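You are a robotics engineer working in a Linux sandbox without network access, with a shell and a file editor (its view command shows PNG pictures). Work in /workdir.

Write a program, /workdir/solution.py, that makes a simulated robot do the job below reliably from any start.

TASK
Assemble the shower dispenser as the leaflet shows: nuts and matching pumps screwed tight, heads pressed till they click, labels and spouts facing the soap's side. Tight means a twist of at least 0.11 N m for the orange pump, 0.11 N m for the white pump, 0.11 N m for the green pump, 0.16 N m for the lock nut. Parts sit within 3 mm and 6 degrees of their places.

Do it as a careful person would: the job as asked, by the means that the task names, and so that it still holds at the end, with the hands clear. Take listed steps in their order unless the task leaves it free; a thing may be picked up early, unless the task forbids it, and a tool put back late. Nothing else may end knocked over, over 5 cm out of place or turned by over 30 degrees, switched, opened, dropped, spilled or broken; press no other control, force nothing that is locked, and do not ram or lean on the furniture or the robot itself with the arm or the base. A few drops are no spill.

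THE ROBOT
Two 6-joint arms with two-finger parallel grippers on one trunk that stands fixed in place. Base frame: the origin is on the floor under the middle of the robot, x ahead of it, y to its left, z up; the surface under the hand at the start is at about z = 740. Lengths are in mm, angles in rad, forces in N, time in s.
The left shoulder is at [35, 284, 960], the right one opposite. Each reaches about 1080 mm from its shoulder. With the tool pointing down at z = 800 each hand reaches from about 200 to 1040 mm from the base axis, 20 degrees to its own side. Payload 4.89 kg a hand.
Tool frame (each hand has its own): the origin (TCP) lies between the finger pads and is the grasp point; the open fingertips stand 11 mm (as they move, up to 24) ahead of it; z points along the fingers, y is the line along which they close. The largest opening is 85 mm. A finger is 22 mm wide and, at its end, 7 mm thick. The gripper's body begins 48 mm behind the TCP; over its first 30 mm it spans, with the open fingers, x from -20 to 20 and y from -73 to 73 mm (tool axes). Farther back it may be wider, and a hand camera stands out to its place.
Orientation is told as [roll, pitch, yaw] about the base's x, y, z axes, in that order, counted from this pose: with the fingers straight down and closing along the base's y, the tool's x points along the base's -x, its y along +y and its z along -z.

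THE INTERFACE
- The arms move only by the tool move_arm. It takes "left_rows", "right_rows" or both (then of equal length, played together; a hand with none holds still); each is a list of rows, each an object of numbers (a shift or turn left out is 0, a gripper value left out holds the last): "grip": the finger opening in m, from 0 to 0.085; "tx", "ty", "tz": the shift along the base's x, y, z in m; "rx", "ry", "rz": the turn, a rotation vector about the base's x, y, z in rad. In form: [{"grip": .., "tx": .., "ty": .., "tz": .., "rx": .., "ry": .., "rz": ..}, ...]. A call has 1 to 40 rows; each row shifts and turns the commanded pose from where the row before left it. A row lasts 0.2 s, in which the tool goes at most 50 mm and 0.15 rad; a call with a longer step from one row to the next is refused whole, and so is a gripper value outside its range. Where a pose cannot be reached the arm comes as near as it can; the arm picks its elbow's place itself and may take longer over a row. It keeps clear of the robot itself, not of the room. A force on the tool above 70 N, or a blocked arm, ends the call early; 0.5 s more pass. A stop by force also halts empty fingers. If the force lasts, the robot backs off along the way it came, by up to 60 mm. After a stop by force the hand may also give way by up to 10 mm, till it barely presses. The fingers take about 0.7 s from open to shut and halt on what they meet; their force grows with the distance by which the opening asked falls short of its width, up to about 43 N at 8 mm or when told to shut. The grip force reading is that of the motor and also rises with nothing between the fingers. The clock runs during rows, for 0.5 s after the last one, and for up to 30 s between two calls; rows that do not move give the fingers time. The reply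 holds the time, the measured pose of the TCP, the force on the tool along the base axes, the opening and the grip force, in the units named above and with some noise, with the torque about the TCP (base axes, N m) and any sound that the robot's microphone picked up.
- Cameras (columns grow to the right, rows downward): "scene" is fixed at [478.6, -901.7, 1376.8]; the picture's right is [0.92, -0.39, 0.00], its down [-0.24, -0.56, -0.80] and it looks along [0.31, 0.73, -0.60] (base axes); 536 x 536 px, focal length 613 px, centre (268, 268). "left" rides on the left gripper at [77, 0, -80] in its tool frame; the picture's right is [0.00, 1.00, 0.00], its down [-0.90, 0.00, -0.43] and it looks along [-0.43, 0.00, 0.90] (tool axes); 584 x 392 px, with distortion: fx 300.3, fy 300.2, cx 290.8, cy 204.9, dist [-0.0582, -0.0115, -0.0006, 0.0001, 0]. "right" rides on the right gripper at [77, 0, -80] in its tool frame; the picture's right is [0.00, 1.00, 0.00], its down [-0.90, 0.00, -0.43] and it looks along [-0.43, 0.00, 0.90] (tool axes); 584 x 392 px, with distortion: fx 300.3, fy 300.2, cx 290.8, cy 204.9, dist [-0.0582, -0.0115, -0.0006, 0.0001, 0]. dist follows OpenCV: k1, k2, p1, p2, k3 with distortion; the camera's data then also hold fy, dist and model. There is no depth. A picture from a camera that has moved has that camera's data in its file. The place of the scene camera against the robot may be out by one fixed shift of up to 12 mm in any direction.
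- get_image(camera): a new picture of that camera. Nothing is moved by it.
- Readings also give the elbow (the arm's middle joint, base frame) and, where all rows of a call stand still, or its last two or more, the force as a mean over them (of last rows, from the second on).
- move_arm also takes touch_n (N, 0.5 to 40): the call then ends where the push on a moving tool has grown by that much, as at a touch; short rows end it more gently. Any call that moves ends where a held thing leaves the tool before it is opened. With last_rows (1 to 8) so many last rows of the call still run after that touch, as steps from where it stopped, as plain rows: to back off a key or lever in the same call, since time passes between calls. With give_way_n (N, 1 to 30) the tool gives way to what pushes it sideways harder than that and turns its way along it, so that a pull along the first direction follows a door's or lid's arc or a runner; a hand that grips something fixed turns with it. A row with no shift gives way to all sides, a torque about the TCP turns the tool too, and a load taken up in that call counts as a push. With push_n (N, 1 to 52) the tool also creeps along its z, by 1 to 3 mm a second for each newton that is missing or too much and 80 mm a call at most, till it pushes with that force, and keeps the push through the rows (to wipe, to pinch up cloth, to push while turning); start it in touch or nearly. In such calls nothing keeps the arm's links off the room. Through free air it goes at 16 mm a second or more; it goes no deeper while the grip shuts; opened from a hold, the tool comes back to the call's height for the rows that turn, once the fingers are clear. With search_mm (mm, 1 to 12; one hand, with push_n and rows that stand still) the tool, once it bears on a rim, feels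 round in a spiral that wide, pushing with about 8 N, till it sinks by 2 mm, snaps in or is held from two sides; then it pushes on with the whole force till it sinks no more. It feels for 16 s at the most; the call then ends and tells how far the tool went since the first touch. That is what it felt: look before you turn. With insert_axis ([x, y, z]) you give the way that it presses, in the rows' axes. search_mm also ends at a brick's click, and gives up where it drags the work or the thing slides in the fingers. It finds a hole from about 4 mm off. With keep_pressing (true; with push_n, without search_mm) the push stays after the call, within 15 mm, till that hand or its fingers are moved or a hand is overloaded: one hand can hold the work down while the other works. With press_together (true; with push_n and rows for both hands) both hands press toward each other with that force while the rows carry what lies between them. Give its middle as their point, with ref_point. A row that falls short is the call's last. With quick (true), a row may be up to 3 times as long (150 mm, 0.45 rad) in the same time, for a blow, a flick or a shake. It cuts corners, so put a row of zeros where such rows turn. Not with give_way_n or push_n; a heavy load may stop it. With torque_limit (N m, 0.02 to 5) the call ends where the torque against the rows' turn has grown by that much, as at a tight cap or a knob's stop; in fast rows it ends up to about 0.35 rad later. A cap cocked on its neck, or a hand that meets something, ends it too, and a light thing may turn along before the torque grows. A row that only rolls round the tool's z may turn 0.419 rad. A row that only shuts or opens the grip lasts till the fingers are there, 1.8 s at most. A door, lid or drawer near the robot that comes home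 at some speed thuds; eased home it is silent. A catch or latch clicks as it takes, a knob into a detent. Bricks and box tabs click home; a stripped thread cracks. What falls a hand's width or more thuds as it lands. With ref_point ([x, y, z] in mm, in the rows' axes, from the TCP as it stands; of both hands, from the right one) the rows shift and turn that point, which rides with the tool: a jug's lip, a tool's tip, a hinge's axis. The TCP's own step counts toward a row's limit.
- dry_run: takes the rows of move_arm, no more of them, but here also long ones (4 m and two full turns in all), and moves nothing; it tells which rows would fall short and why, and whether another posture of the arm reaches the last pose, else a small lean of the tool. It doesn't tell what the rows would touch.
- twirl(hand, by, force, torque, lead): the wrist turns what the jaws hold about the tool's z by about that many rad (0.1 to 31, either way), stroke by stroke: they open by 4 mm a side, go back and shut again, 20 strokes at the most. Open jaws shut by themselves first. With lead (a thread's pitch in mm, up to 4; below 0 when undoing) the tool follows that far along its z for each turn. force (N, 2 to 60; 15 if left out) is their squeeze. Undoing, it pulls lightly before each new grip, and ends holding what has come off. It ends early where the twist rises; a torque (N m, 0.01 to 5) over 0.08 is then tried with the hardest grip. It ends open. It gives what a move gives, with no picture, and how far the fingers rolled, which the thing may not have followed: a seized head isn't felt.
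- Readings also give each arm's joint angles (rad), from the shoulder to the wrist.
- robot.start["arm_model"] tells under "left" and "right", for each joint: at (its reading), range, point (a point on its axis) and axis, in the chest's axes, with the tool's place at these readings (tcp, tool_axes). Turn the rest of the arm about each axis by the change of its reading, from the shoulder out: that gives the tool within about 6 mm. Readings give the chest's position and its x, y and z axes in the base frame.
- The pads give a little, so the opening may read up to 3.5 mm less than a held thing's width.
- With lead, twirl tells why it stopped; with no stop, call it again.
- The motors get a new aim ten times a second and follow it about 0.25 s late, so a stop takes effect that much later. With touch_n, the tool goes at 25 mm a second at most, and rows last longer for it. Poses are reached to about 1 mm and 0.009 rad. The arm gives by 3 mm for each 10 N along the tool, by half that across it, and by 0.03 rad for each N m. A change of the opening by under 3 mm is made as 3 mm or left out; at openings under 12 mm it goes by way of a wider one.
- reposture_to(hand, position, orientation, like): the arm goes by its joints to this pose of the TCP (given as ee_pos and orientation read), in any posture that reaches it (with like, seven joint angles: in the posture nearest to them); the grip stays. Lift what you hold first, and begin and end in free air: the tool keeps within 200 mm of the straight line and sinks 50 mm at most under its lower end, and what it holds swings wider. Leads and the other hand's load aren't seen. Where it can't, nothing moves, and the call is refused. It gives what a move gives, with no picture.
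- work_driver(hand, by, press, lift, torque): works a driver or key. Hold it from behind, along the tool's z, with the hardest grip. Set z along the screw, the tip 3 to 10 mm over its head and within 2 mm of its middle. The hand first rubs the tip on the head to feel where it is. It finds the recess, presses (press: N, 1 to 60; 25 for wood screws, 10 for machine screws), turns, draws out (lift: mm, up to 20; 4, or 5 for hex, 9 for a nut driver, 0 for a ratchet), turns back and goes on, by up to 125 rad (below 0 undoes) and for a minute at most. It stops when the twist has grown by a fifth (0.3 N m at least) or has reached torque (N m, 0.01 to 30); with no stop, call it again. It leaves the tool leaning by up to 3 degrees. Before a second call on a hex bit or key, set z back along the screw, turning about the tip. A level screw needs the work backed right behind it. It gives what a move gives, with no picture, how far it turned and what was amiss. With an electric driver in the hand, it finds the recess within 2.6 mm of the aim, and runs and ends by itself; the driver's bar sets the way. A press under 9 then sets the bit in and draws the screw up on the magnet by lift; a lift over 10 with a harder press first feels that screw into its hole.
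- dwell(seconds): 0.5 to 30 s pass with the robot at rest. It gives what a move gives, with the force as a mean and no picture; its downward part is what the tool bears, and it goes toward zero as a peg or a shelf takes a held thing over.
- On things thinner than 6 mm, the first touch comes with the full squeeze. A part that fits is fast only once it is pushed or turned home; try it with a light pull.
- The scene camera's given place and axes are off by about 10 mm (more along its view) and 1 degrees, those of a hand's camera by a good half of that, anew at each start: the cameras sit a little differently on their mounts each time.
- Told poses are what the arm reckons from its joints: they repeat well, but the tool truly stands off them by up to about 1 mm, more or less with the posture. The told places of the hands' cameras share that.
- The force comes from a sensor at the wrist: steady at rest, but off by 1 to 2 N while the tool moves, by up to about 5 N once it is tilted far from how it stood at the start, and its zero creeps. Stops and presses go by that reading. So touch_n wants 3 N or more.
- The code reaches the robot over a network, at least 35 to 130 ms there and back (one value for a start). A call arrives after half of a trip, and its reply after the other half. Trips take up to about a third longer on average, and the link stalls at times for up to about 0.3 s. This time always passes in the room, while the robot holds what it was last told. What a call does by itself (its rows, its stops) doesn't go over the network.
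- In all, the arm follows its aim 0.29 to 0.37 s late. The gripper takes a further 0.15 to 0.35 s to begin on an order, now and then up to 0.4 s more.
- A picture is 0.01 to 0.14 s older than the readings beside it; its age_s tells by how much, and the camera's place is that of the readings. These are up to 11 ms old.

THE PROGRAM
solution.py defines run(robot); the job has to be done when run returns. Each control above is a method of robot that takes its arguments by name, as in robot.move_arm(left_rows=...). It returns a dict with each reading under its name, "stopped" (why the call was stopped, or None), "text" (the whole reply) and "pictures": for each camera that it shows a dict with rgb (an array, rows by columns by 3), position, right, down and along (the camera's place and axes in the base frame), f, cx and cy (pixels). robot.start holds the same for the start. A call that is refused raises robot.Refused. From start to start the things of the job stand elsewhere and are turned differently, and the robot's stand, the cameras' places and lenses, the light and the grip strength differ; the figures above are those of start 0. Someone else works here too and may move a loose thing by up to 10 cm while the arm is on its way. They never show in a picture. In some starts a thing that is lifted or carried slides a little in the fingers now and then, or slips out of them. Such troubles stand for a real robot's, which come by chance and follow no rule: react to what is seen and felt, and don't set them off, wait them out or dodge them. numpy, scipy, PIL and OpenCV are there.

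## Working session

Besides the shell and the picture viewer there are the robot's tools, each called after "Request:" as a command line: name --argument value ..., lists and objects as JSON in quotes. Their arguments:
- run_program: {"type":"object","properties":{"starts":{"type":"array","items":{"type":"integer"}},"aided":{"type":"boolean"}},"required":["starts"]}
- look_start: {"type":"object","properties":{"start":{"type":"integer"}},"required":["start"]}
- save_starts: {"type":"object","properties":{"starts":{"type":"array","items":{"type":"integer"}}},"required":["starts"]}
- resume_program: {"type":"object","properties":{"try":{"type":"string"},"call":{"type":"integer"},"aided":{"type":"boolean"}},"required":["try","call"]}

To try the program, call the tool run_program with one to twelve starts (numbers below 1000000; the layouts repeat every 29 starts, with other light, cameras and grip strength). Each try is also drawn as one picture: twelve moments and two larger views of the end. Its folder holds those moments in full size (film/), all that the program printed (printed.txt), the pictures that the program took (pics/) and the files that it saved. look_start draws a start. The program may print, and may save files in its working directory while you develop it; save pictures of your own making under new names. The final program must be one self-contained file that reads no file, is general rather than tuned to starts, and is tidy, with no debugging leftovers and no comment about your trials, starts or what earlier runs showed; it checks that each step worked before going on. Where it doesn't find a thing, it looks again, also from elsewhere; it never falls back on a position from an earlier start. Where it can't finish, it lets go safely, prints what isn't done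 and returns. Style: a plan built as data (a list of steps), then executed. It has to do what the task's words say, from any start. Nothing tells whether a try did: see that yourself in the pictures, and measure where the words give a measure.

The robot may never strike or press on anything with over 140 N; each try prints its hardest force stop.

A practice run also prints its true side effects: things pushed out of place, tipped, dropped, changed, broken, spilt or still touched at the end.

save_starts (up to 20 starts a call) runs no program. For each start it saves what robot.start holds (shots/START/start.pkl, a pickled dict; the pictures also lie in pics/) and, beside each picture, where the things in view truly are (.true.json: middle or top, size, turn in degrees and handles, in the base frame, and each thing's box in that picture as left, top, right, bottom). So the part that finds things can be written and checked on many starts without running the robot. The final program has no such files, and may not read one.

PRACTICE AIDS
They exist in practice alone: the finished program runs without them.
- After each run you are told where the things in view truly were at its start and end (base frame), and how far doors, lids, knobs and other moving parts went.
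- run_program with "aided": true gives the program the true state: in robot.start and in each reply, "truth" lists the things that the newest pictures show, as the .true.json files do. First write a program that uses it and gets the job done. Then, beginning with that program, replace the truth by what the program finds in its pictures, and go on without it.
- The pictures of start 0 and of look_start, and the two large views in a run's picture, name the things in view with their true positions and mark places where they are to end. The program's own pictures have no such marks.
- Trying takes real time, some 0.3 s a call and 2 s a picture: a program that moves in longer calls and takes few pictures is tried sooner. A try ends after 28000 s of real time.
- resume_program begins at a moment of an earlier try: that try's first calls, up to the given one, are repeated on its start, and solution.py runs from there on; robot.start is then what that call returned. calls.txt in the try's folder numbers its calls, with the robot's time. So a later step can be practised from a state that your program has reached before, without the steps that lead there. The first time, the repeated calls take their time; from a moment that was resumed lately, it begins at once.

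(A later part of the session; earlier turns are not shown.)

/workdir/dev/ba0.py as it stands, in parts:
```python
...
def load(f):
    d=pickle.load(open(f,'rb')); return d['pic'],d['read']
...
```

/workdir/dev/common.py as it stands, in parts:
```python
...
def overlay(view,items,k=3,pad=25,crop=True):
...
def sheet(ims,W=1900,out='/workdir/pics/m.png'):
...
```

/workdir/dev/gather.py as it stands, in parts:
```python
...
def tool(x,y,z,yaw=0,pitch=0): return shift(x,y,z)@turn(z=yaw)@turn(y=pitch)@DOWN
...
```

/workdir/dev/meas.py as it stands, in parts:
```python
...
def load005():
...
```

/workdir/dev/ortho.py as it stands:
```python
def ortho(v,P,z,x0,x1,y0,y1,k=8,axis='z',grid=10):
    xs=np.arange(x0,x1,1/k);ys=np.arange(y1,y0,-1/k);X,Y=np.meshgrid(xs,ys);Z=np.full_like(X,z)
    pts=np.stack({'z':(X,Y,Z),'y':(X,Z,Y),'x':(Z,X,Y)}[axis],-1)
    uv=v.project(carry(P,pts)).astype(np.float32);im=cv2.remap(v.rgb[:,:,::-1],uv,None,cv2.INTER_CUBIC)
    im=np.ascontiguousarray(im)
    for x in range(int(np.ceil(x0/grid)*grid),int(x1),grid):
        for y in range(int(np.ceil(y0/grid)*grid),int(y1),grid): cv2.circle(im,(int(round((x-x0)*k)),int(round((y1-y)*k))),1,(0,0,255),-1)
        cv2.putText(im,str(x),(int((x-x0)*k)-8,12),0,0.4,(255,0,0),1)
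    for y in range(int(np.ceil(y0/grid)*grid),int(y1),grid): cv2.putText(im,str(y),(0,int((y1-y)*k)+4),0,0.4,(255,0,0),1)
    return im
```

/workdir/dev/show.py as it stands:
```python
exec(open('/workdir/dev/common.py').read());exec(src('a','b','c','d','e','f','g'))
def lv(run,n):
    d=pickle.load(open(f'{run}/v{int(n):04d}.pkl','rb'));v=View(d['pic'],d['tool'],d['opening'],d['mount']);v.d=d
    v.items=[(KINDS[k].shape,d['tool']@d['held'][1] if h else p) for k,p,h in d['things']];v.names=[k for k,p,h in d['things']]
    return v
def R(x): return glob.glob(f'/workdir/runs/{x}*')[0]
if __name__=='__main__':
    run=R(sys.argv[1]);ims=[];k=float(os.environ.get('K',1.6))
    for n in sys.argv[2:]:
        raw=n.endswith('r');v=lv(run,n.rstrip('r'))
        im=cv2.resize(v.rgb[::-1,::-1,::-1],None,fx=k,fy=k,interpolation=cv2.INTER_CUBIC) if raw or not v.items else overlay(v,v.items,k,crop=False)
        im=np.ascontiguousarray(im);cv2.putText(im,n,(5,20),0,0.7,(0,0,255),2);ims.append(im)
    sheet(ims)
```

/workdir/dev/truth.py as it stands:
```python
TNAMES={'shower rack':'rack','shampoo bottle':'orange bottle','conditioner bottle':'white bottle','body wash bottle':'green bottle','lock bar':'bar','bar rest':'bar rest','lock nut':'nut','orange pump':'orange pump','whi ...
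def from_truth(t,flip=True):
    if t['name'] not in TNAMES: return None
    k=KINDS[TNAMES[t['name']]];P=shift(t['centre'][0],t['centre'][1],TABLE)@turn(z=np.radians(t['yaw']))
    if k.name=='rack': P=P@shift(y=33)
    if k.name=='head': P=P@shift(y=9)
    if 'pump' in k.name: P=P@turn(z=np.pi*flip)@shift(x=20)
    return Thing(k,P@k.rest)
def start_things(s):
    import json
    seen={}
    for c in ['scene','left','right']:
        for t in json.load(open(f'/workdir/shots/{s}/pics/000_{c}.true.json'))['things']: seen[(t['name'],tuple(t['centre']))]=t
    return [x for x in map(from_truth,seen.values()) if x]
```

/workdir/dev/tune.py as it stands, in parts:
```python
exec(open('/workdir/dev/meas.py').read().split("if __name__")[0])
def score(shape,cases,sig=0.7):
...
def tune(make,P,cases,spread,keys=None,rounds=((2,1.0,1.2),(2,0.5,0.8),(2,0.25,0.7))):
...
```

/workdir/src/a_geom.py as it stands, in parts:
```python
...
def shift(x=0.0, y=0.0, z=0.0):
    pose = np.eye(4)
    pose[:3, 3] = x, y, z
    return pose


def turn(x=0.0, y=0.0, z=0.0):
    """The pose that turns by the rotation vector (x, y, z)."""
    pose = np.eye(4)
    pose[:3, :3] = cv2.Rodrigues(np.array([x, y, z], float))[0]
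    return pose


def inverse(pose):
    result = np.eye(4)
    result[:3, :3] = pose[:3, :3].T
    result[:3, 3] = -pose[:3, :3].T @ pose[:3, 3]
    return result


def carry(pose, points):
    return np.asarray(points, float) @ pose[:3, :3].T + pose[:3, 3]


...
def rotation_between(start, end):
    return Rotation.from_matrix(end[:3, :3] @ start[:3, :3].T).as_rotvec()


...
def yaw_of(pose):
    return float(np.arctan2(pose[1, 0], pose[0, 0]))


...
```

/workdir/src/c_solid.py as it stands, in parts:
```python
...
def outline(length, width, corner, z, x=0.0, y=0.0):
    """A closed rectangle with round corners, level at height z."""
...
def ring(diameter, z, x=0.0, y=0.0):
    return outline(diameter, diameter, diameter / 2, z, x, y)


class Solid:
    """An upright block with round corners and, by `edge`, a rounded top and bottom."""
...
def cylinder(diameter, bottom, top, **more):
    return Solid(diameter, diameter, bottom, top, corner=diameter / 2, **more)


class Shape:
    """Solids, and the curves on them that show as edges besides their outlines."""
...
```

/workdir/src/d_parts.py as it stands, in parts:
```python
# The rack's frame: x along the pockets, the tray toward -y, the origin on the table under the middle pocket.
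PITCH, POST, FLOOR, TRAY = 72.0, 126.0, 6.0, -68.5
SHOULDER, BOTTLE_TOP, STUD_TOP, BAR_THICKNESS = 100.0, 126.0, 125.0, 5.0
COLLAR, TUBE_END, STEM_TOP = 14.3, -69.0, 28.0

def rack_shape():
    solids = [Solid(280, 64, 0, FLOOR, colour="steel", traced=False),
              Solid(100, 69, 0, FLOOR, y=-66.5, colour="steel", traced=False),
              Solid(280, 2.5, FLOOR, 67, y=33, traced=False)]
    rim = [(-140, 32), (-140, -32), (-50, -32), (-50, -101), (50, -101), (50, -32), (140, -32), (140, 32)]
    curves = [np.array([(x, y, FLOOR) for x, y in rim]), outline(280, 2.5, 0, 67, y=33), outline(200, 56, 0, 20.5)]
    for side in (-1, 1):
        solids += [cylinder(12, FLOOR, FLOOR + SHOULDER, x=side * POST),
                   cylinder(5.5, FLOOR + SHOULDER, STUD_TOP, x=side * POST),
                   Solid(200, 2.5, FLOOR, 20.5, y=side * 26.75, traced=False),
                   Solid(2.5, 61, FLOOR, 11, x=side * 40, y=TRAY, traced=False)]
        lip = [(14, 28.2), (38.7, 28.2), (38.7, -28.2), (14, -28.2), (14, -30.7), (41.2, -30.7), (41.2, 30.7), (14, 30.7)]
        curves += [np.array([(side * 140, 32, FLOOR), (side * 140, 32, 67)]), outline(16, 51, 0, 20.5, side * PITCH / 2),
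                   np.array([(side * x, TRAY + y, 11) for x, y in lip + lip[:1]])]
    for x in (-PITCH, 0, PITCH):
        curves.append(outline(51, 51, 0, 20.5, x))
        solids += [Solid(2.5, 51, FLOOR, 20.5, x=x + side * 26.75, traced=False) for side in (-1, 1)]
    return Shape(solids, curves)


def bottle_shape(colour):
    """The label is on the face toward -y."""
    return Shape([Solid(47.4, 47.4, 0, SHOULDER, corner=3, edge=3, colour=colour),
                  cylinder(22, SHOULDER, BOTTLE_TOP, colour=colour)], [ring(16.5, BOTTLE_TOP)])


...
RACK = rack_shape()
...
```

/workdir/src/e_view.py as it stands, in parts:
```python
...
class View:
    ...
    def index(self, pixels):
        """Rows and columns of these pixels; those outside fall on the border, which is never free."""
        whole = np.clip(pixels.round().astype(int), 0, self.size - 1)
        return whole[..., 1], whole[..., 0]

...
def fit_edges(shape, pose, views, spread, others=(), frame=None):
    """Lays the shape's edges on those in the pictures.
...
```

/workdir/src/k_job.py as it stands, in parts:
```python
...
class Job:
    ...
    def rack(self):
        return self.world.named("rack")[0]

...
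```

Request:
resume_program --try "008_start0" --call 34 --aided true

```text
start 0: the program ran to its end; ended at 176 s after 74 calls; force stops 0; side effects: none; picture: runs/009_start0/film.png
truly, at the start (base frame, mm): shower rack middle [781.0, -106.0, 803.0], turned -82.0 degrees; shampoo bottle middle [741.0, -596.0, 803.0], turned 176.0 degrees; conditioner bottle middle [841.0, -534.0, 803.0], turned 175.0 degrees; body wash bottle middle [792.0, -391.0, 803.0], turned -164.0 degrees; lock bar middle [662.0, 96.0, 754.0], turned -87.0 degrees; teal soap dish middle [856.0, 133.0, 748.0], turned -107.0 degrees; pink soap middle [766.0, 180.0, 751.0], turned -94.0 degrees; orange pump middle [790.0, -467.0, 754.0], turned 179.0 degrees; pump head middle [776.0, 275.0, 750.0], turned 79.0 degrees; white pump middle [889.0, -370.0, 754.0], turned -144.0 degrees; pump head middle [957.0, 153.0, 750.0], turned -133.0 degrees; green pump middle [639.0, -104.0, 754.0], turned 138.0 degrees; pump head middle [960.0, -83.0, 750.0], turned -150.0 degrees; lock nut middle [641.0, -273.0, 747.0], turned 53.0 degrees; lock nut middle [608.0, 12.0, 747.0], turned 89.0 degrees; pump holder middle [711.0, -403.0, 777.0], turned -90.0 degrees
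truly, at the end (base frame, mm): shower rack middle [781.0, -106.0, 803.0], turned -82.0 degrees; shampoo bottle middle [741.0, -596.0, 803.0], turned 176.0 degrees; conditioner bottle middle [841.0, -534.0, 803.0], turned 175.0 degrees; body wash bottle middle [792.0, -391.0, 803.0], turned -164.0 degrees; lock bar middle [662.0, 96.0, 754.0], turned -87.0 degrees; teal soap dish middle [856.0, 133.0, 748.0], turned -107.0 degrees; pink soap middle [766.0, 180.0, 751.0], turned -94.0 degrees; orange pump middle [790.0, -467.0, 754.0], turned 179.0 degrees; pump head middle [776.0, 275.0, 750.0], turned 79.0 degrees; white pump middle [889.0, -370.0, 754.0], turned -144.0 degrees; pump head middle [957.0, 153.0, 750.0], turned -133.0 degrees; green pump middle [639.0, -104.0, 754.0], turned 138.0 degrees; pump head middle [960.0, -83.0, 750.0], turned -150.0 degrees; lock nut middle [641.0, -273.0, 747.0], turned 53.0 degrees; lock nut middle [608.0, 12.0, 747.0], turned 89.0 degrees; pump holder middle [711.0, -403.0, 777.0], turned -90.0 degrees
[78 122s] skip 0 10 90 no clear path
[78 122s] skip -90 10 90 no clear path
[83 131s] skip 0 10 -90 no clear path
[83 131s] skip 90 10 -90 no clear path
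```

```bash
cd /workdir; cat > /tmp/z.py <<'E'
exec(open('/workdir/dev/show.py').read().split("if __name__")[0]);exec(open('/workdir/dev/ortho.py').read())
run=R('009');vs=[lv(run,f[-8:-4]) for f in sorted(glob.glob(run+'/v*.pkl'))]
P0,v5=pickle.load(open('/tmp/rack.pkl','rb')) if 0 else (None,None)
P,q=fit_edges(RACK,shift(813,-101,740)@turn(z=np.radians(-82.4)),vs,(1,1,0,0,0,.01));print(P[:3,3],np.degrees(yaw_of(P)),q)
for i,v in enumerate(vs): print(i,carry(inverse(P),v.eye).round(),end='; ')
P=shift(813.3,-101.2,740)@turn(z=np.radians(-82.45))
sheet([ortho(vs[1],P,20.5,-55,55,-45,45),ortho(vs[5],P,20.5,-55,55,-45,45),ortho(vs[3],P,11,-58,58,-108,-22),ortho(vs[4],P,11,-58,58,-108,-22)])
E
export OMP_NUM_THREADS=1 OPENBLAS_NUM_THREADS=1; python /tmp/z.py
```

```text
[ 813.09999187 -101.36904946  740.        ] -82.43746078087304 0.6201077199281867
0 [-72.   2. 222.]; 1 [ -0.   0. 191.]; 2 [ 72.   1. 212.]; 3 [  1. -66. 178.]; 4 [ 26. -67. 166.]; 5 [  1.   1. 192.]; 6 [-21.   1. 216.]; 7 [ 72.   1. 222.]; 8 [ 90. -25. 248.]; 9 [ 32.  88. 247.]; 10 [ 20.   2. 236.]; 11 [ 125. -105.  236.]; 12 [-59. -80. 237.]; 13 [ 96.  54. 260.]; 
```

View /workdir/pics/m.png

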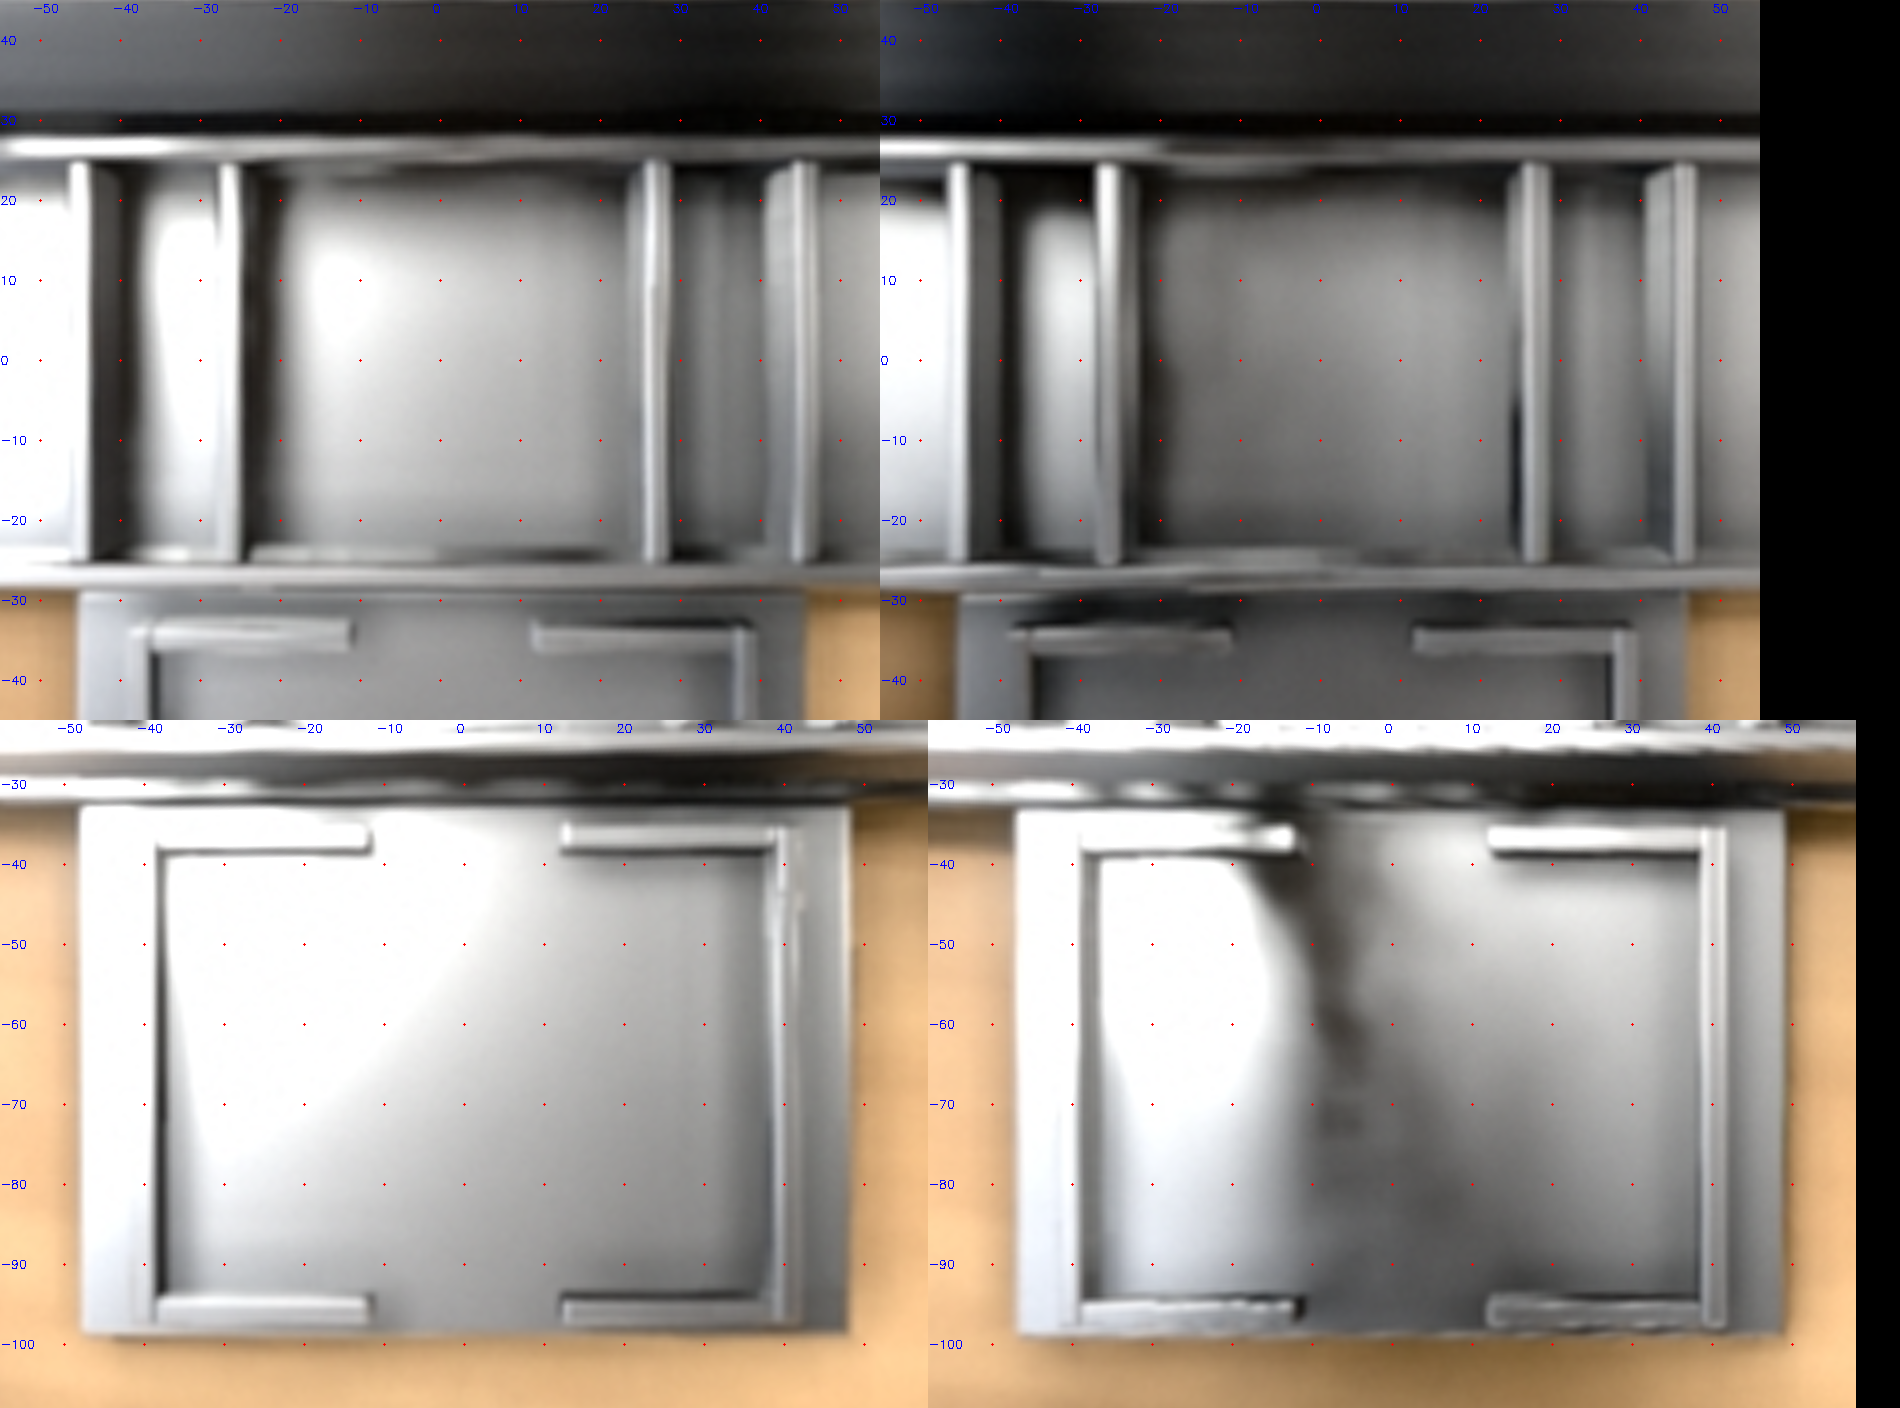

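```bash
cd /workdir; cat > /tmp/z.py <<'E'
exec(open('/workdir/dev/show.py').read().split("if __name__")[0]);exec(open('/workdir/dev/ortho.py').read())
exec(open('/workdir/dev/tune.py').read().split("if __name__")[0].replace("'/workdir/dev/meas.py').read()","'/workdir/dev/meas.py').read().split('\\n',1)[1]"))
run=R('009');vs=[lv(run,f[-8:-4]) for f in sorted(glob.glob(run+'/v*.pkl'))]
V=load005();v5=[V[f'rack{i}'] for i in range(6)]
P=shift(813.0,-101.2,740)@turn(z=np.radians(-82.45))
RP=dict(pw=63,pt=6,wt=3,wh=66,wb=35.5,tw=99,tf=99.2,pitch=72,pin=50.4,pwall=3,ph=20.5,pd=12,psh=106,sd=5.5,st=125,px=126,lx=77.4,ly=56.4,lw=3,lg=12,lh=11,ty=-65.6)
RP,cases=tune(rack,RP,[(P,vs),(P,v5)],(.5,.5,0,0,0,.003),rounds=((3,0.7,1.0),(2,0.5,0.8),(2,0.25,0.7),(2,0.25,0.7)))
print([(p[:2,3],np.degrees(yaw_of(p))) for p,_ in cases])
sh=rack(RP);P=cases[0][0]
sheet([overlay(vs[i],[(sh,P)],k,pad=5)[:660,:950] for i,k in((8,3),(9,3),(11,3),(13,3))])
E
export OMP_NUM_THREADS=1 OPENBLAS_NUM_THREADS=1; python /tmp/z.py
```

```text
Traceback (most recent call last):
  File "/tmp/z.py", line 2, in <module>
    exec(open('/workdir/dev/tune.py').read().split("if __name__")[0].replace("'/workdir/dev/meas.py').read()","'/workdir/dev/meas.py').read().split('\\n',1)[1]"))
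    ~~~~^^^^^^^^^^^^^^^^^^^^^^^^^^^^^^^^^^^^^^^^^^^^^^^^^^^^^^^^^^^^^^^^^^^^^^^^^^^^^^^^^^^^^^^^^^^^^^^^^^^^^^^^^^^^^^^^^^^^^^^^^^^^^^^^^^^^^^^^^^^^^^^^^^^^^^^^^^
  File "<string>", line 1
    exec(open('/workdir/dev/meas.py').read().split('\n',1)[1].split("
                                                                    ^
SyntaxError: unterminated string literal (detected at line 1)
```

View /workdir/pics/m.png

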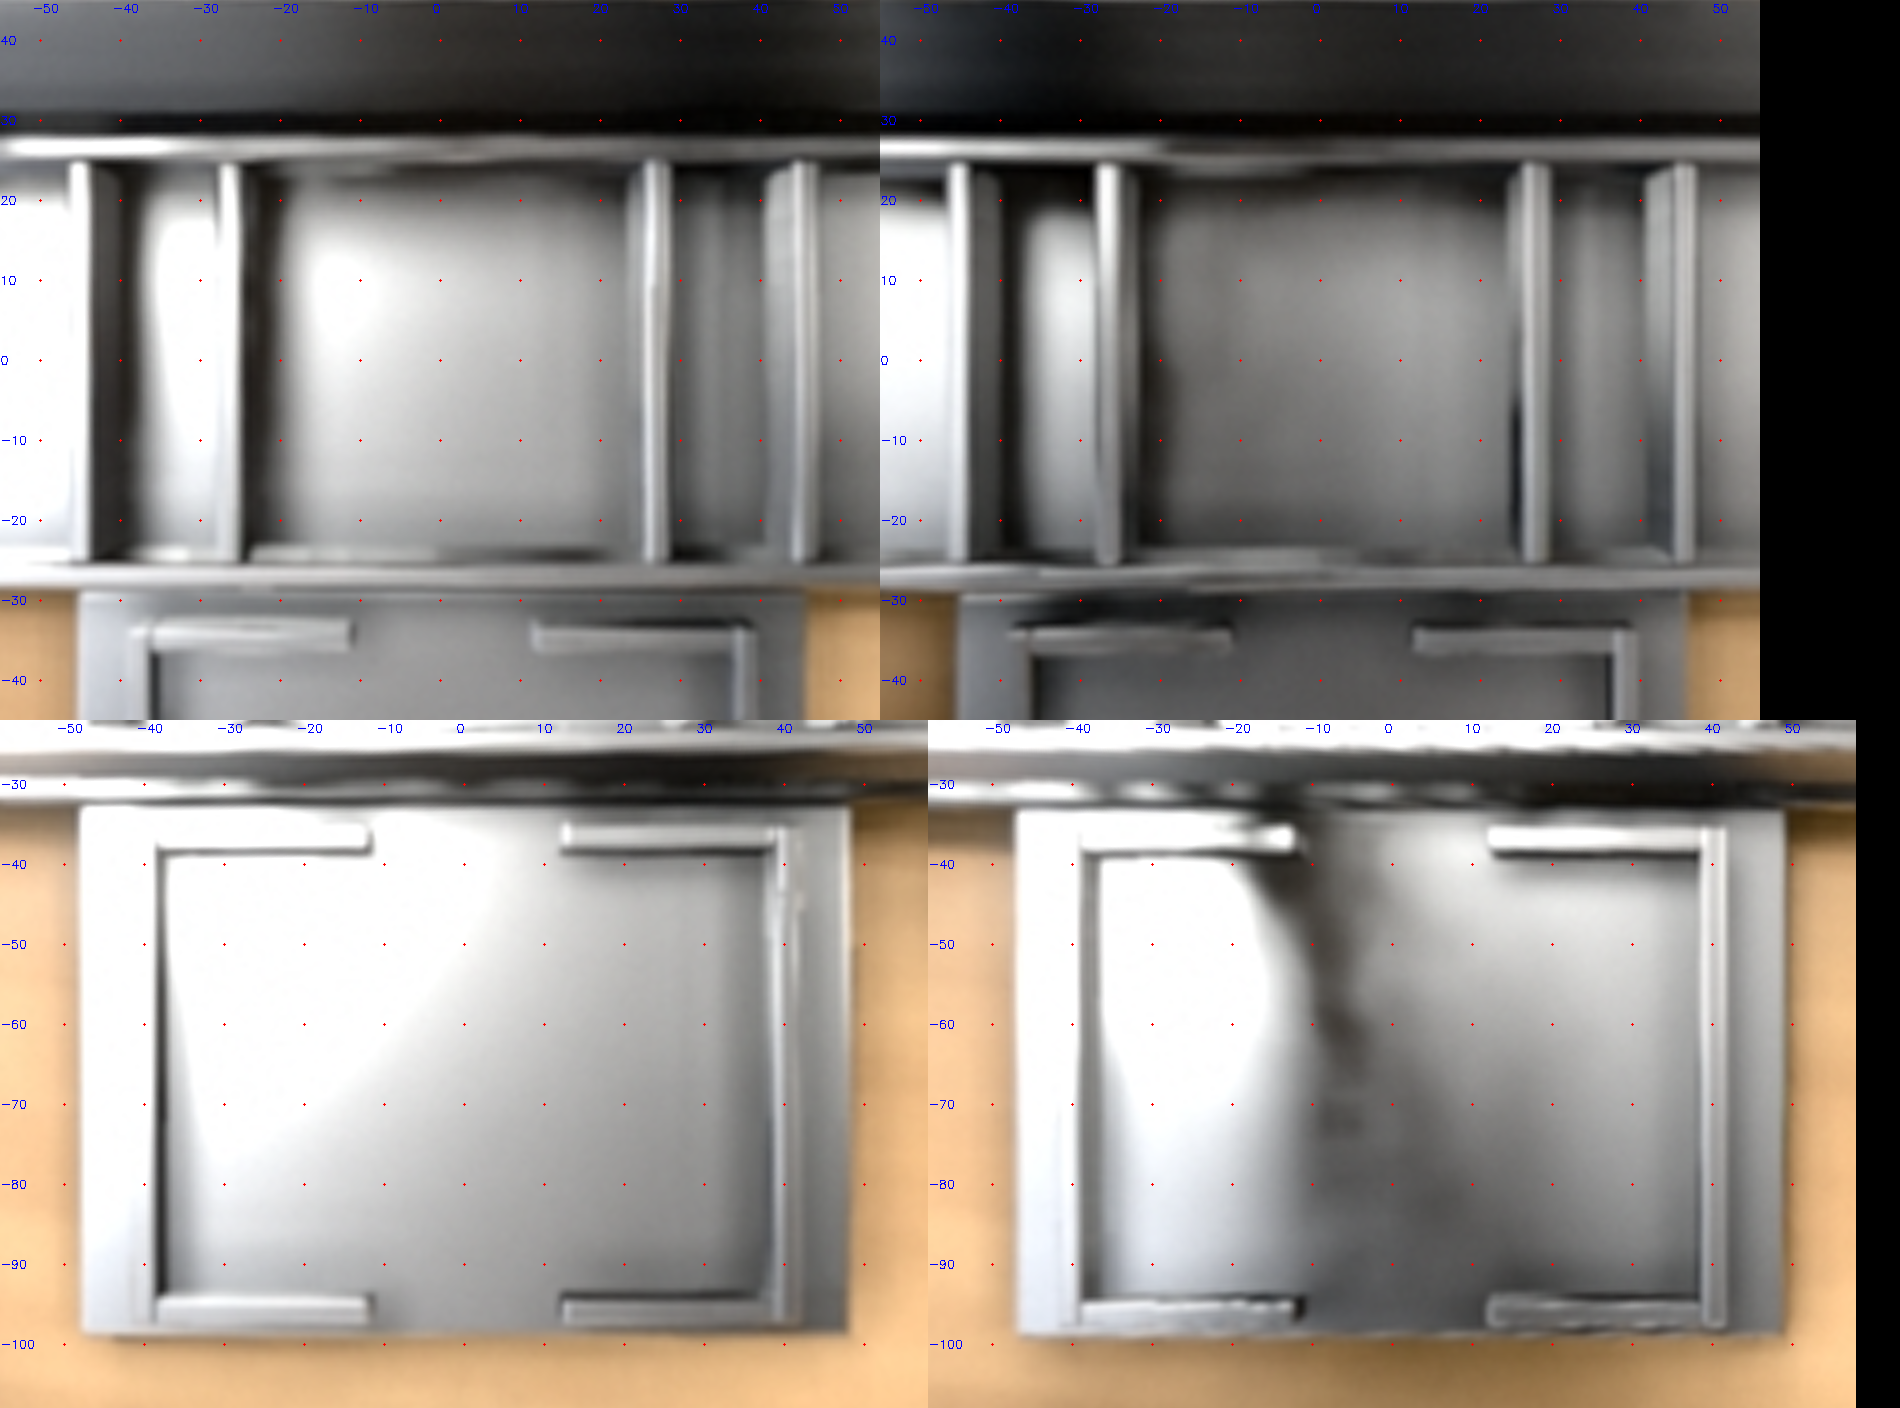

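```bash
cd /workdir; python - <<'E'
s=open('dev/tune.py').read().split('\n',1)[1].split("if __name__")[0]
open('dev/tunelib.py','w').write(open('dev/meas.py').read().split('\n',1)[1].split('def rack(')[0]+s)
s=open('/tmp/z.py').read().split('\n');s[1]="exec(open('/workdir/dev/tunelib.py').read())";open('/tmp/z.py','w').write('\n'.join(s))
s=open('dev/show.py').read().split('if __name__');open('dev/lib.py','w').write(s[0]+"exec(open('/workdir/dev/ortho.py').read());exec(open('/workdir/dev/truth.py').read())\n")
E
export OMP_NUM_THREADS=1 OPENBLAS_NUM_THREADS=1; python /tmp/z.py
```

```text
{'pw': 61.6, 'pt': 5.3, 'wt': 1.6, 'wh': 65.3, 'wb': 35.5, 'tw': 99.7, 'tf': 99.9, 'pitch': 72.0, 'pin': 50.4, 'pwall': 3.0, 'ph': 21.2, 'pd': 11.3, 'psh': 107.4, 'sd': 5.5, 'st': 125.0, 'px': 126.0, 'lx': 77.4, 'ly': 57.1, 'lw': 3.0, 'lg': 12.7, 'lh': 11.7, 'ty': -66.3} 0.509
{'pw': 61.1, 'pt': 5.3, 'wt': 1.6, 'wh': 65.3, 'wb': 35.5, 'tw': 99.7, 'tf': 99.9, 'pitch': 72.0, 'pin': 50.4, 'pwall': 3.0, 'ph': 21.2, 'pd': 11.3, 'psh': 106.9, 'sd': 5.5, 'st': 125.5, 'px': 126.0, 'lx': 76.9, 'ly': 56.1, 'lw': 3.0, 'lg': 12.2, 'lh': 12.2, 'ty': -65.8} 0.524
{'pw': 61.35, 'pt': 5.3, 'wt': 1.6, 'wh': 65.55, 'wb': 35.5, 'tw': 99.7, 'tf': 99.65, 'pitch': 72.0, 'pin': 50.4, 'pwall': 3.0, 'ph': 21.2, 'pd': 11.3, 'psh': 107.15, 'sd': 5.75, 'st': 125.0, 'px': 126.0, 'lx': 76.9, 'ly': 55.85, 'lw': 3.0, 'lg': 11.95, 'lh': 12.2, 'ty': -66.05} 0.528
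{'pw': 61.1, 'pt': 5.3, 'wt': 1.6, 'wh': 65.55, 'wb': 35.5, 'tw': 99.7, 'tf': 99.65, 'pitch': 72.0, 'pin': 50.4, 'pwall': 3.0, 'ph': 21.2, 'pd': 11.3, 'psh': 107.15, 'sd': 5.75, 'st': 125.0, 'px': 126.0, 'lx': 76.9, 'ly': 56.1, 'lw': 3.0, 'lg': 11.95, 'lh': 12.2, 'ty': -66.05} 0.528
[(array([ 813.15349626, -101.35374099]), np.float64(-82.43649504670486)), (array([ 813.30682808, -101.41854891]), np.float64(-82.47305449450265))]
```

View /workdir/pics/m.png

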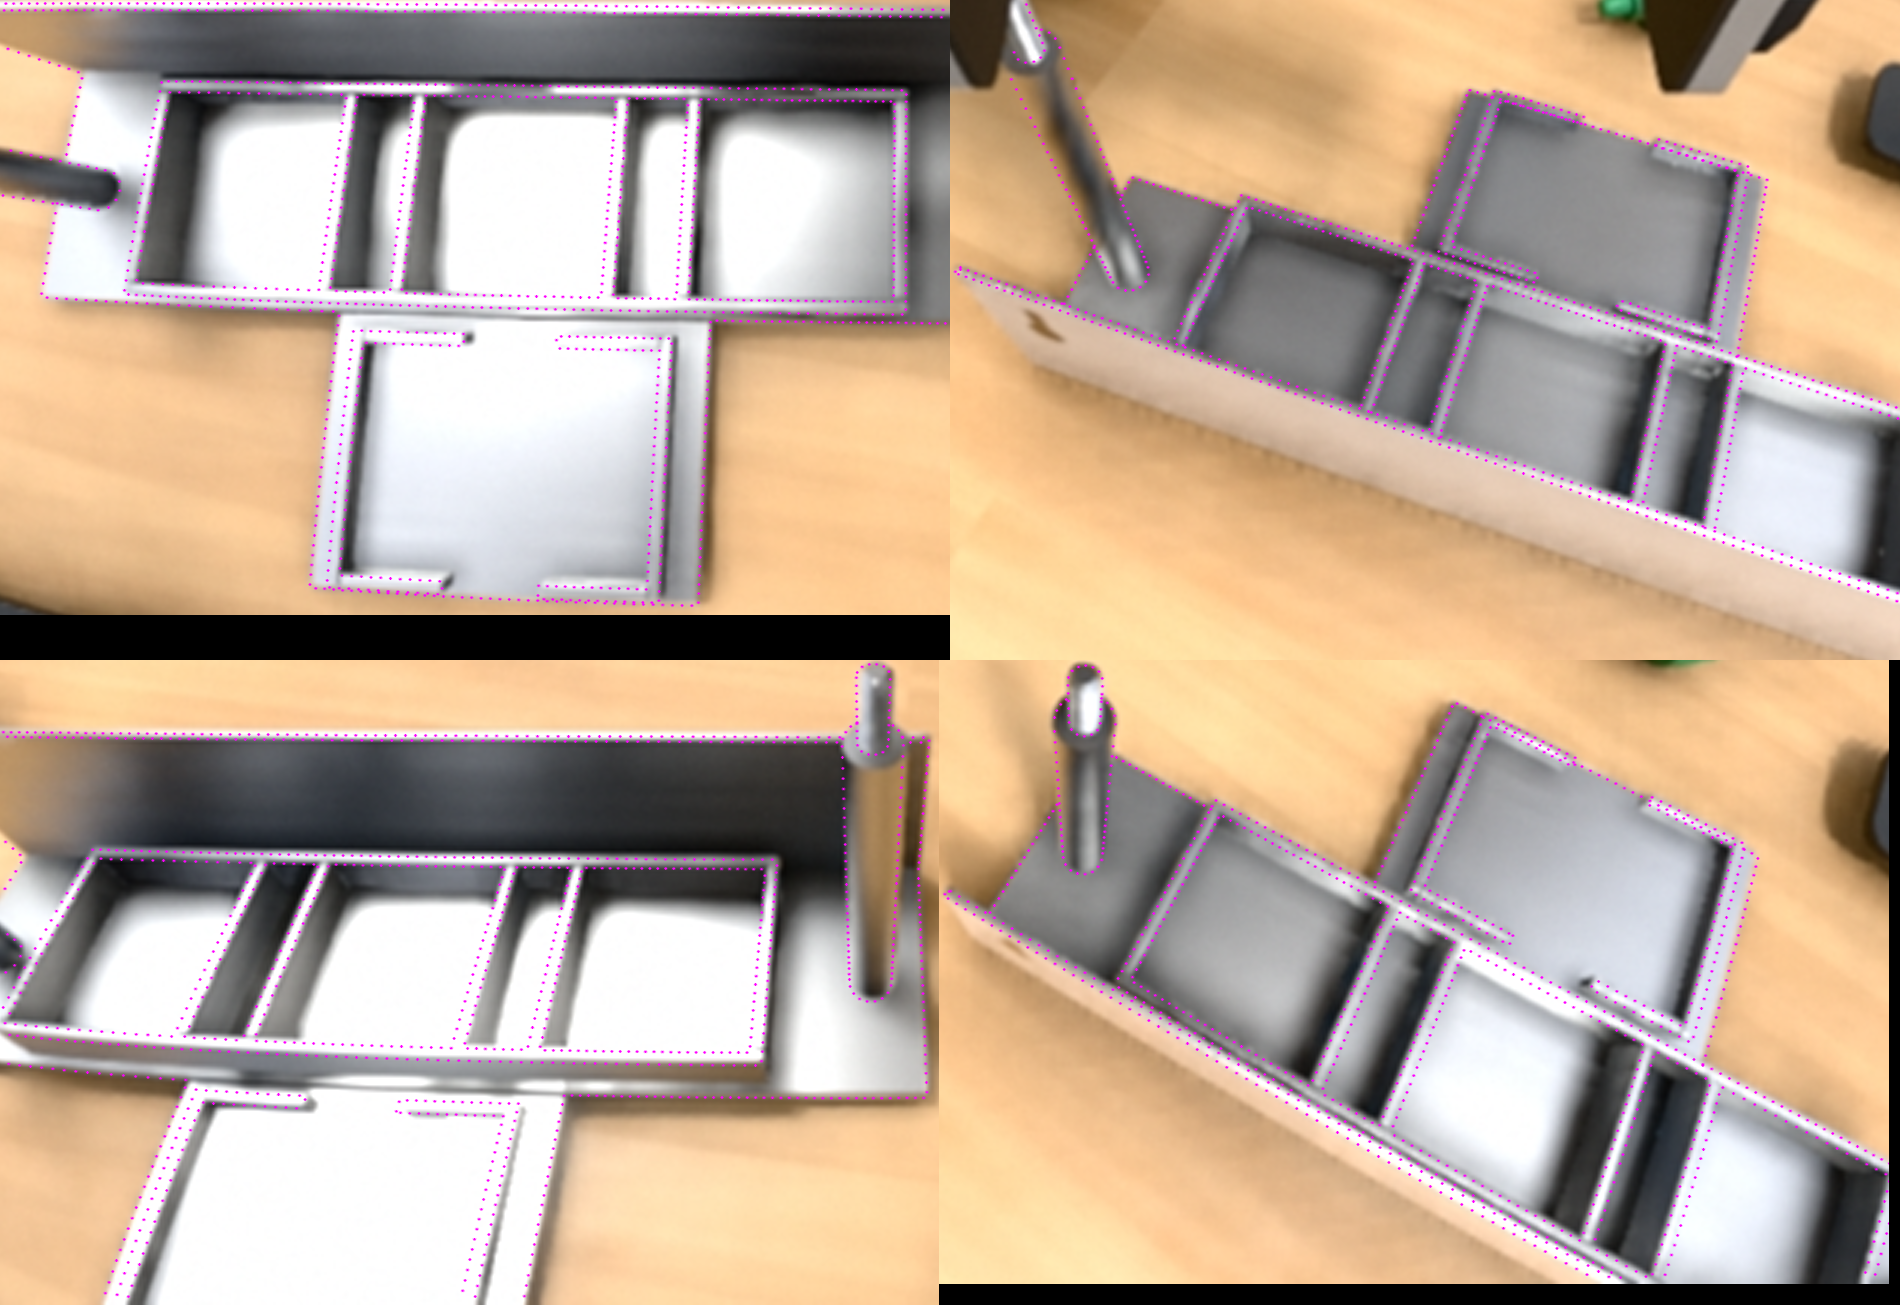

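```bash
cd /workdir; python - <<'E'
s=open('src/d_parts.py').read()
a=s.index('def rack_shape');b=s.index('def bottle_shape')
s=s[:a]+'''def rack_shape():
    solids = [Solid(280, 66, 0, 5.5, y=2.4, colour="steel", traced=False),
              Solid(99.7, 69, 0, 5.5, y=-65.1, colour="steel", traced=False),
              Solid(280, 1.8, 5.5, 65.6, y=34.7, traced=False)]
    rim = [(140, 33.8), (140, -30.6), (49.8, -30.6), (49.8, -99.6), (0, -99.6)]
    lip = [(12, 28.1), (38.5, 28.1), (38.5, -28.1), (12, -28.1), (12, -31.1), (41.5, -31.1), (41.5, 31.1), (12, 31.1)]
    curves = [outline(280, 1.8, 0, 65.6, y=34.7), outline(200.4, 56.4, 0, 21.1)]
    for side in (-1, 1):
        solids += [cylinder(11.5, 5.5, 106.5, x=side * POST), cylinder(5.8, 106.5, STUD_TOP, x=side * POST),
                   Solid(200.4, 3, 5.5, 21.1, y=side * 26.7, traced=False),
                   Solid(3, 62.2, 5.5, 12.1, x=side * 40, y=TRAY, traced=False)]
        curves += [np.array([(side * 140, 33.8, 65.6)] + [(side * x, y, 5.5) for x, y in rim]),
                   np.array([(side * x, TRAY + y, 12.1) for x, y in lip + lip[:1]]),
                   outline(15.6, 50.4, 0, 21.1, side * PITCH / 2)]
    for x in (-PITCH, 0, PITCH):
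        curves.append(outline(50.4, 50.4, 0, 21.1, x))
        solids += [Solid(3, 50.4, 5.5, 21.1, x=x + side * 26.7, traced=False) for side in (-1, 1)]
    return Shape(solids, curves)


'''+s[b:]
s=s.replace('6.0, -68.5','6.0, -66.0').replace('100.0, 126.0, 125.0, 5.0','100.0, 126.0, 125.3, 5.0')
open('src/d_parts.py','w').write(s)
s=open('dev/truth.py').read().replace('shift(y=33)','shift(y=32)');open('dev/truth.py','w').write(s)
E
cat > /tmp/z.py <<'E'
exec(open('/workdir/dev/lib.py').read())
for run in (R('008'),R('009')):
  for f in sorted(glob.glob(run+'/v*.pkl')):
    n=int(f[-8:-4]);v=lv(run,n)
    if 'rack' not in v.names or np.linalg.norm(v.eye[:2]-(813,-101))>190: continue
    i=v.names.index('rack');out=[]
    for d in ((0,0,0),(2.5,0,0),(-2.5,2.5,0.01),(0,-2.5,-0.01)):
        t0=time.time();P,q=fit_edges(RACK,shift(813.2+d[0],-101.3+d[1],740)@turn(z=np.radians(-82.45)+d[2]),[v],(2,2,0,0,0,.015),v.items[:i]+v.items[i+1:])
        out.append(f'{P[0,3]-813.2:.2f} {P[1,3]+101.3:.2f} {np.degrees(yaw_of(P))+82.45:.2f} {q:.2f}')
    print(n,' | '.join(out))
E
export OMP_NUM_THREADS=1 OPENBLAS_NUM_THREADS=1; python /tmp/z.py
```

```text
56 -0.02 0.35 -0.07 0.94 | -0.01 0.35 -0.07 0.94 | -0.02 0.36 -0.05 0.94 | -0.02 0.34 -0.08 0.94
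63 -0.10 0.48 -0.01 0.93 | -0.09 0.48 -0.01 0.93 | -0.10 0.49 -0.00 0.93 | -0.10 0.46 -0.02 0.94
81 0.13 0.28 -0.07 0.93 | 0.16 0.28 -0.09 0.93 | 0.10 0.30 -0.05 0.93 | 0.16 0.26 -0.09 0.93
88 -0.08 0.34 -0.08 0.87 | -0.07 0.34 -0.09 0.87 | -0.10 0.35 -0.07 0.87 | -0.08 0.33 -0.09 0.87
106 0.19 0.32 -0.10 0.91 | 0.26 0.32 -0.12 0.91 | 0.10 0.35 -0.05 0.89 | 0.23 0.30 -0.11 0.90
113 0.17 0.40 -0.05 0.83 | 0.18 0.40 -0.05 0.83 | 0.15 0.41 -0.04 0.83 | 0.18 0.37 -0.06 0.83
118 -1.10 0.10 -0.19 0.94 | -0.29 0.20 0.14 0.92 | -1.28 0.09 -0.24 0.94 | -1.41 0.04 -0.34 0.95
129 0.24 -0.08 -0.18 0.93 | 3.49 0.40 -0.13 0.81 | 0.14 0.26 0.06 0.92 | 0.28 -0.40 -0.43 0.93
136 0.24 0.41 -0.03 0.94 | 0.26 0.40 -0.03 0.94 | 0.21 0.48 -0.00 0.93 | 0.26 0.34 -0.05 0.94
43 0.15 -0.13 0.09 0.88 | 0.16 -0.13 0.09 0.88 | 0.15 -0.12 0.09 0.88 | 0.15 -0.14 0.08 0.88
48 0.02 -0.08 -0.01 0.88 | 0.03 -0.08 -0.01 0.88 | 0.02 -0.07 -0.01 0.88 | 0.02 -0.08 -0.01 0.88
53 0.13 -0.49 -0.03 0.87 | 0.14 -0.50 -0.03 0.87 | 0.12 -0.49 -0.02 0.87 | 0.13 -0.50 -0.03 0.87
58 0.04 0.14 0.09 0.84 | 0.04 0.14 0.09 0.84 | 0.04 0.15 0.09 0.84 | 0.05 0.14 0.09 0.84
63 -0.34 0.16 0.04 0.84 | -0.34 0.16 0.04 0.84 | -0.34 0.16 0.04 0.84 | -0.34 0.15 0.04 0.84
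68 -0.13 -0.03 -0.04 0.90 | -0.13 -0.03 -0.04 0.91 | -0.14 -0.03 -0.04 0.90 | -0.14 -0.04 -0.04 0.91
73 -0.32 0.26 -0.05 0.91 | -0.32 0.26 -0.05 0.92 | -0.32 0.26 -0.05 0.91 | -0.33 0.25 -0.06 0.92
78 -0.02 -0.07 -0.00 0.93 | -0.02 -0.07 -0.01 0.93 | -0.03 -0.06 0.00 0.93 | -0.02 -0.07 -0.01 0.93
83 0.43 -0.00 -0.02 0.87 | 0.43 -0.00 -0.02 0.87 | 0.43 0.01 -0.01 0.87 | 0.43 -0.01 -0.02 0.87
88 -0.31 -0.16 -0.07 0.83 | -0.30 -0.15 -0.07 0.83 | -0.31 -0.15 -0.07 0.83 | -0.31 -0.17 -0.08 0.83
93 -0.27 -0.84 0.09 0.91 | -0.23 -0.85 0.07 0.92 | -0.37 -0.80 0.15 0.91 | -0.23 -0.87 0.06 0.92
98 0.91 -0.23 0.07 0.80 | 0.92 -0.23 0.07 0.80 | 0.90 -0.22 0.08 0.80 | 0.91 -0.24 0.06 0.80
103 0.69 0.57 0.06 0.80 | 0.70 0.57 0.07 0.80 | 0.69 0.58 0.07 0.80 | 0.68 0.56 0.05 0.80
108 -0.40 -0.45 0.08 0.85 | -0.38 -0.44 0.07 0.85 | -0.41 -0.44 0.08 0.85 | -0.40 -0.45 0.07 0.85
```

```bash
cd /workdir; cat > /tmp/z.py <<'E'
exec(open('/workdir/dev/lib.py').read());exec(open('/workdir/dev/tunelib.py').read())
run=R('008');ims=[]
def bottle(P):
    g=type('g',(),P)
    return Shape([Solid(g.W,g.W,g.z0,g.sh,corner=g.c,edge=min(g.e,g.c)),cylinder(g.nd,g.sh,g.top)],[ring(g.bore,g.top),ring(g.nd,g.top)])
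for BP in (dict(W=47.4,sh=100,c=3,e=3,nd=22,top=126,bore=16.5,z0=0),dict(W=47,sh=100,c=5,e=3,nd=22,top=126,bore=16.5,z0=0),dict(W=46.4,sh=100,c=4,e=2,nd=22,top=126,bore=16.5,z0=0),dict(W=47.4,sh=100,c=7,e=3,nd=22,top=126,bore=16.5,z0=0)):
  sh=bottle(BP);print(BP)
  for n in (56,81,106):
    v=lv(run,n);hold=v.d['held'][1];frame=v.tool@shift(z=15)
    P,q=fit_edges(sh,v.tool@hold,[v],(2,0.3,2,0.005,0.05,0.005),[],frame);h=inverse(v.tool)@P
    print(n,(h-hold)[:3,3].round(2),(carry(h,(0,0,100))-carry(hold,(0,0,100))).round(2),rotation_between(hold,h).round(3),round(q,2))
    if len(ims)<3: ims.append(overlay(v,[(bottle(dict(BP,c=7)),v.tool@hold)],4))
sheet(ims)
E
export OMP_NUM_THREADS=1 OPENBLAS_NUM_THREADS=1; python /tmp/z.py
```

```text
{'W': 47.4, 'sh': 100, 'c': 3, 'e': 3, 'nd': 22, 'top': 126, 'bore': 16.5, 'z0': 0}
56 [-1.35 -0.44  3.38] [-2.79 -0.38  3.39] [ 0.001  0.014 -0.   ] 0.75
81 [ 0.37 -0.24  1.95] [-0.51 -0.4   1.96] [-0.002  0.009 -0.   ] 0.83
106 [-1.5   0.04  2.08] [-3.29 -0.27  2.09] [-0.003  0.018  0.   ] 0.77
{'W': 47, 'sh': 100, 'c': 5, 'e': 3, 'nd': 22, 'top': 126, 'bore': 16.5, 'z0': 0}
56 [-0.67 -0.25  2.42] [-1.74 -0.34  2.43] [-0.001  0.011 -0.   ] 0.94
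81 [ 0.92 -0.07  1.62] [-0.06 -0.33  1.63] [-0.003  0.01   0.   ] 0.8
106 [-0.88 -0.14  0.92] [-2.01 -0.31  0.93] [-0.002  0.011  0.   ] 0.83
{'W': 46.4, 'sh': 100, 'c': 4, 'e': 2, 'nd': 22, 'top': 126, 'bore': 16.5, 'z0': 0}
56 [-0.62 -0.22  2.43] [-1.71 -0.33  2.43] [-0.001  0.011  0.   ] 0.9
81 [ 0.86 -0.03  1.68] [-0.13 -0.33  1.69] [-0.003  0.01   0.001] 0.85
106 [-0.91 -0.26  1.06] [-2.13 -0.33  1.07] [-0.001  0.012  0.   ] 0.83
{'W': 47.4, 'sh': 100, 'c': 7, 'e': 3, 'nd': 22, 'top': 126, 'bore': 16.5, 'z0': 0}
56 [-0.6  -0.16  1.92] [-1.23 -0.31  1.92] [-0.001  0.006 -0.   ] 0.84
81 [0.74 0.28 1.44] [ 0.08 -0.28  1.45] [-0.006  0.007  0.001] 0.81
106 [-0.9  -0.28  0.81] [-1.91 -0.34  0.81] [-0.001  0.01   0.   ] 0.75
```

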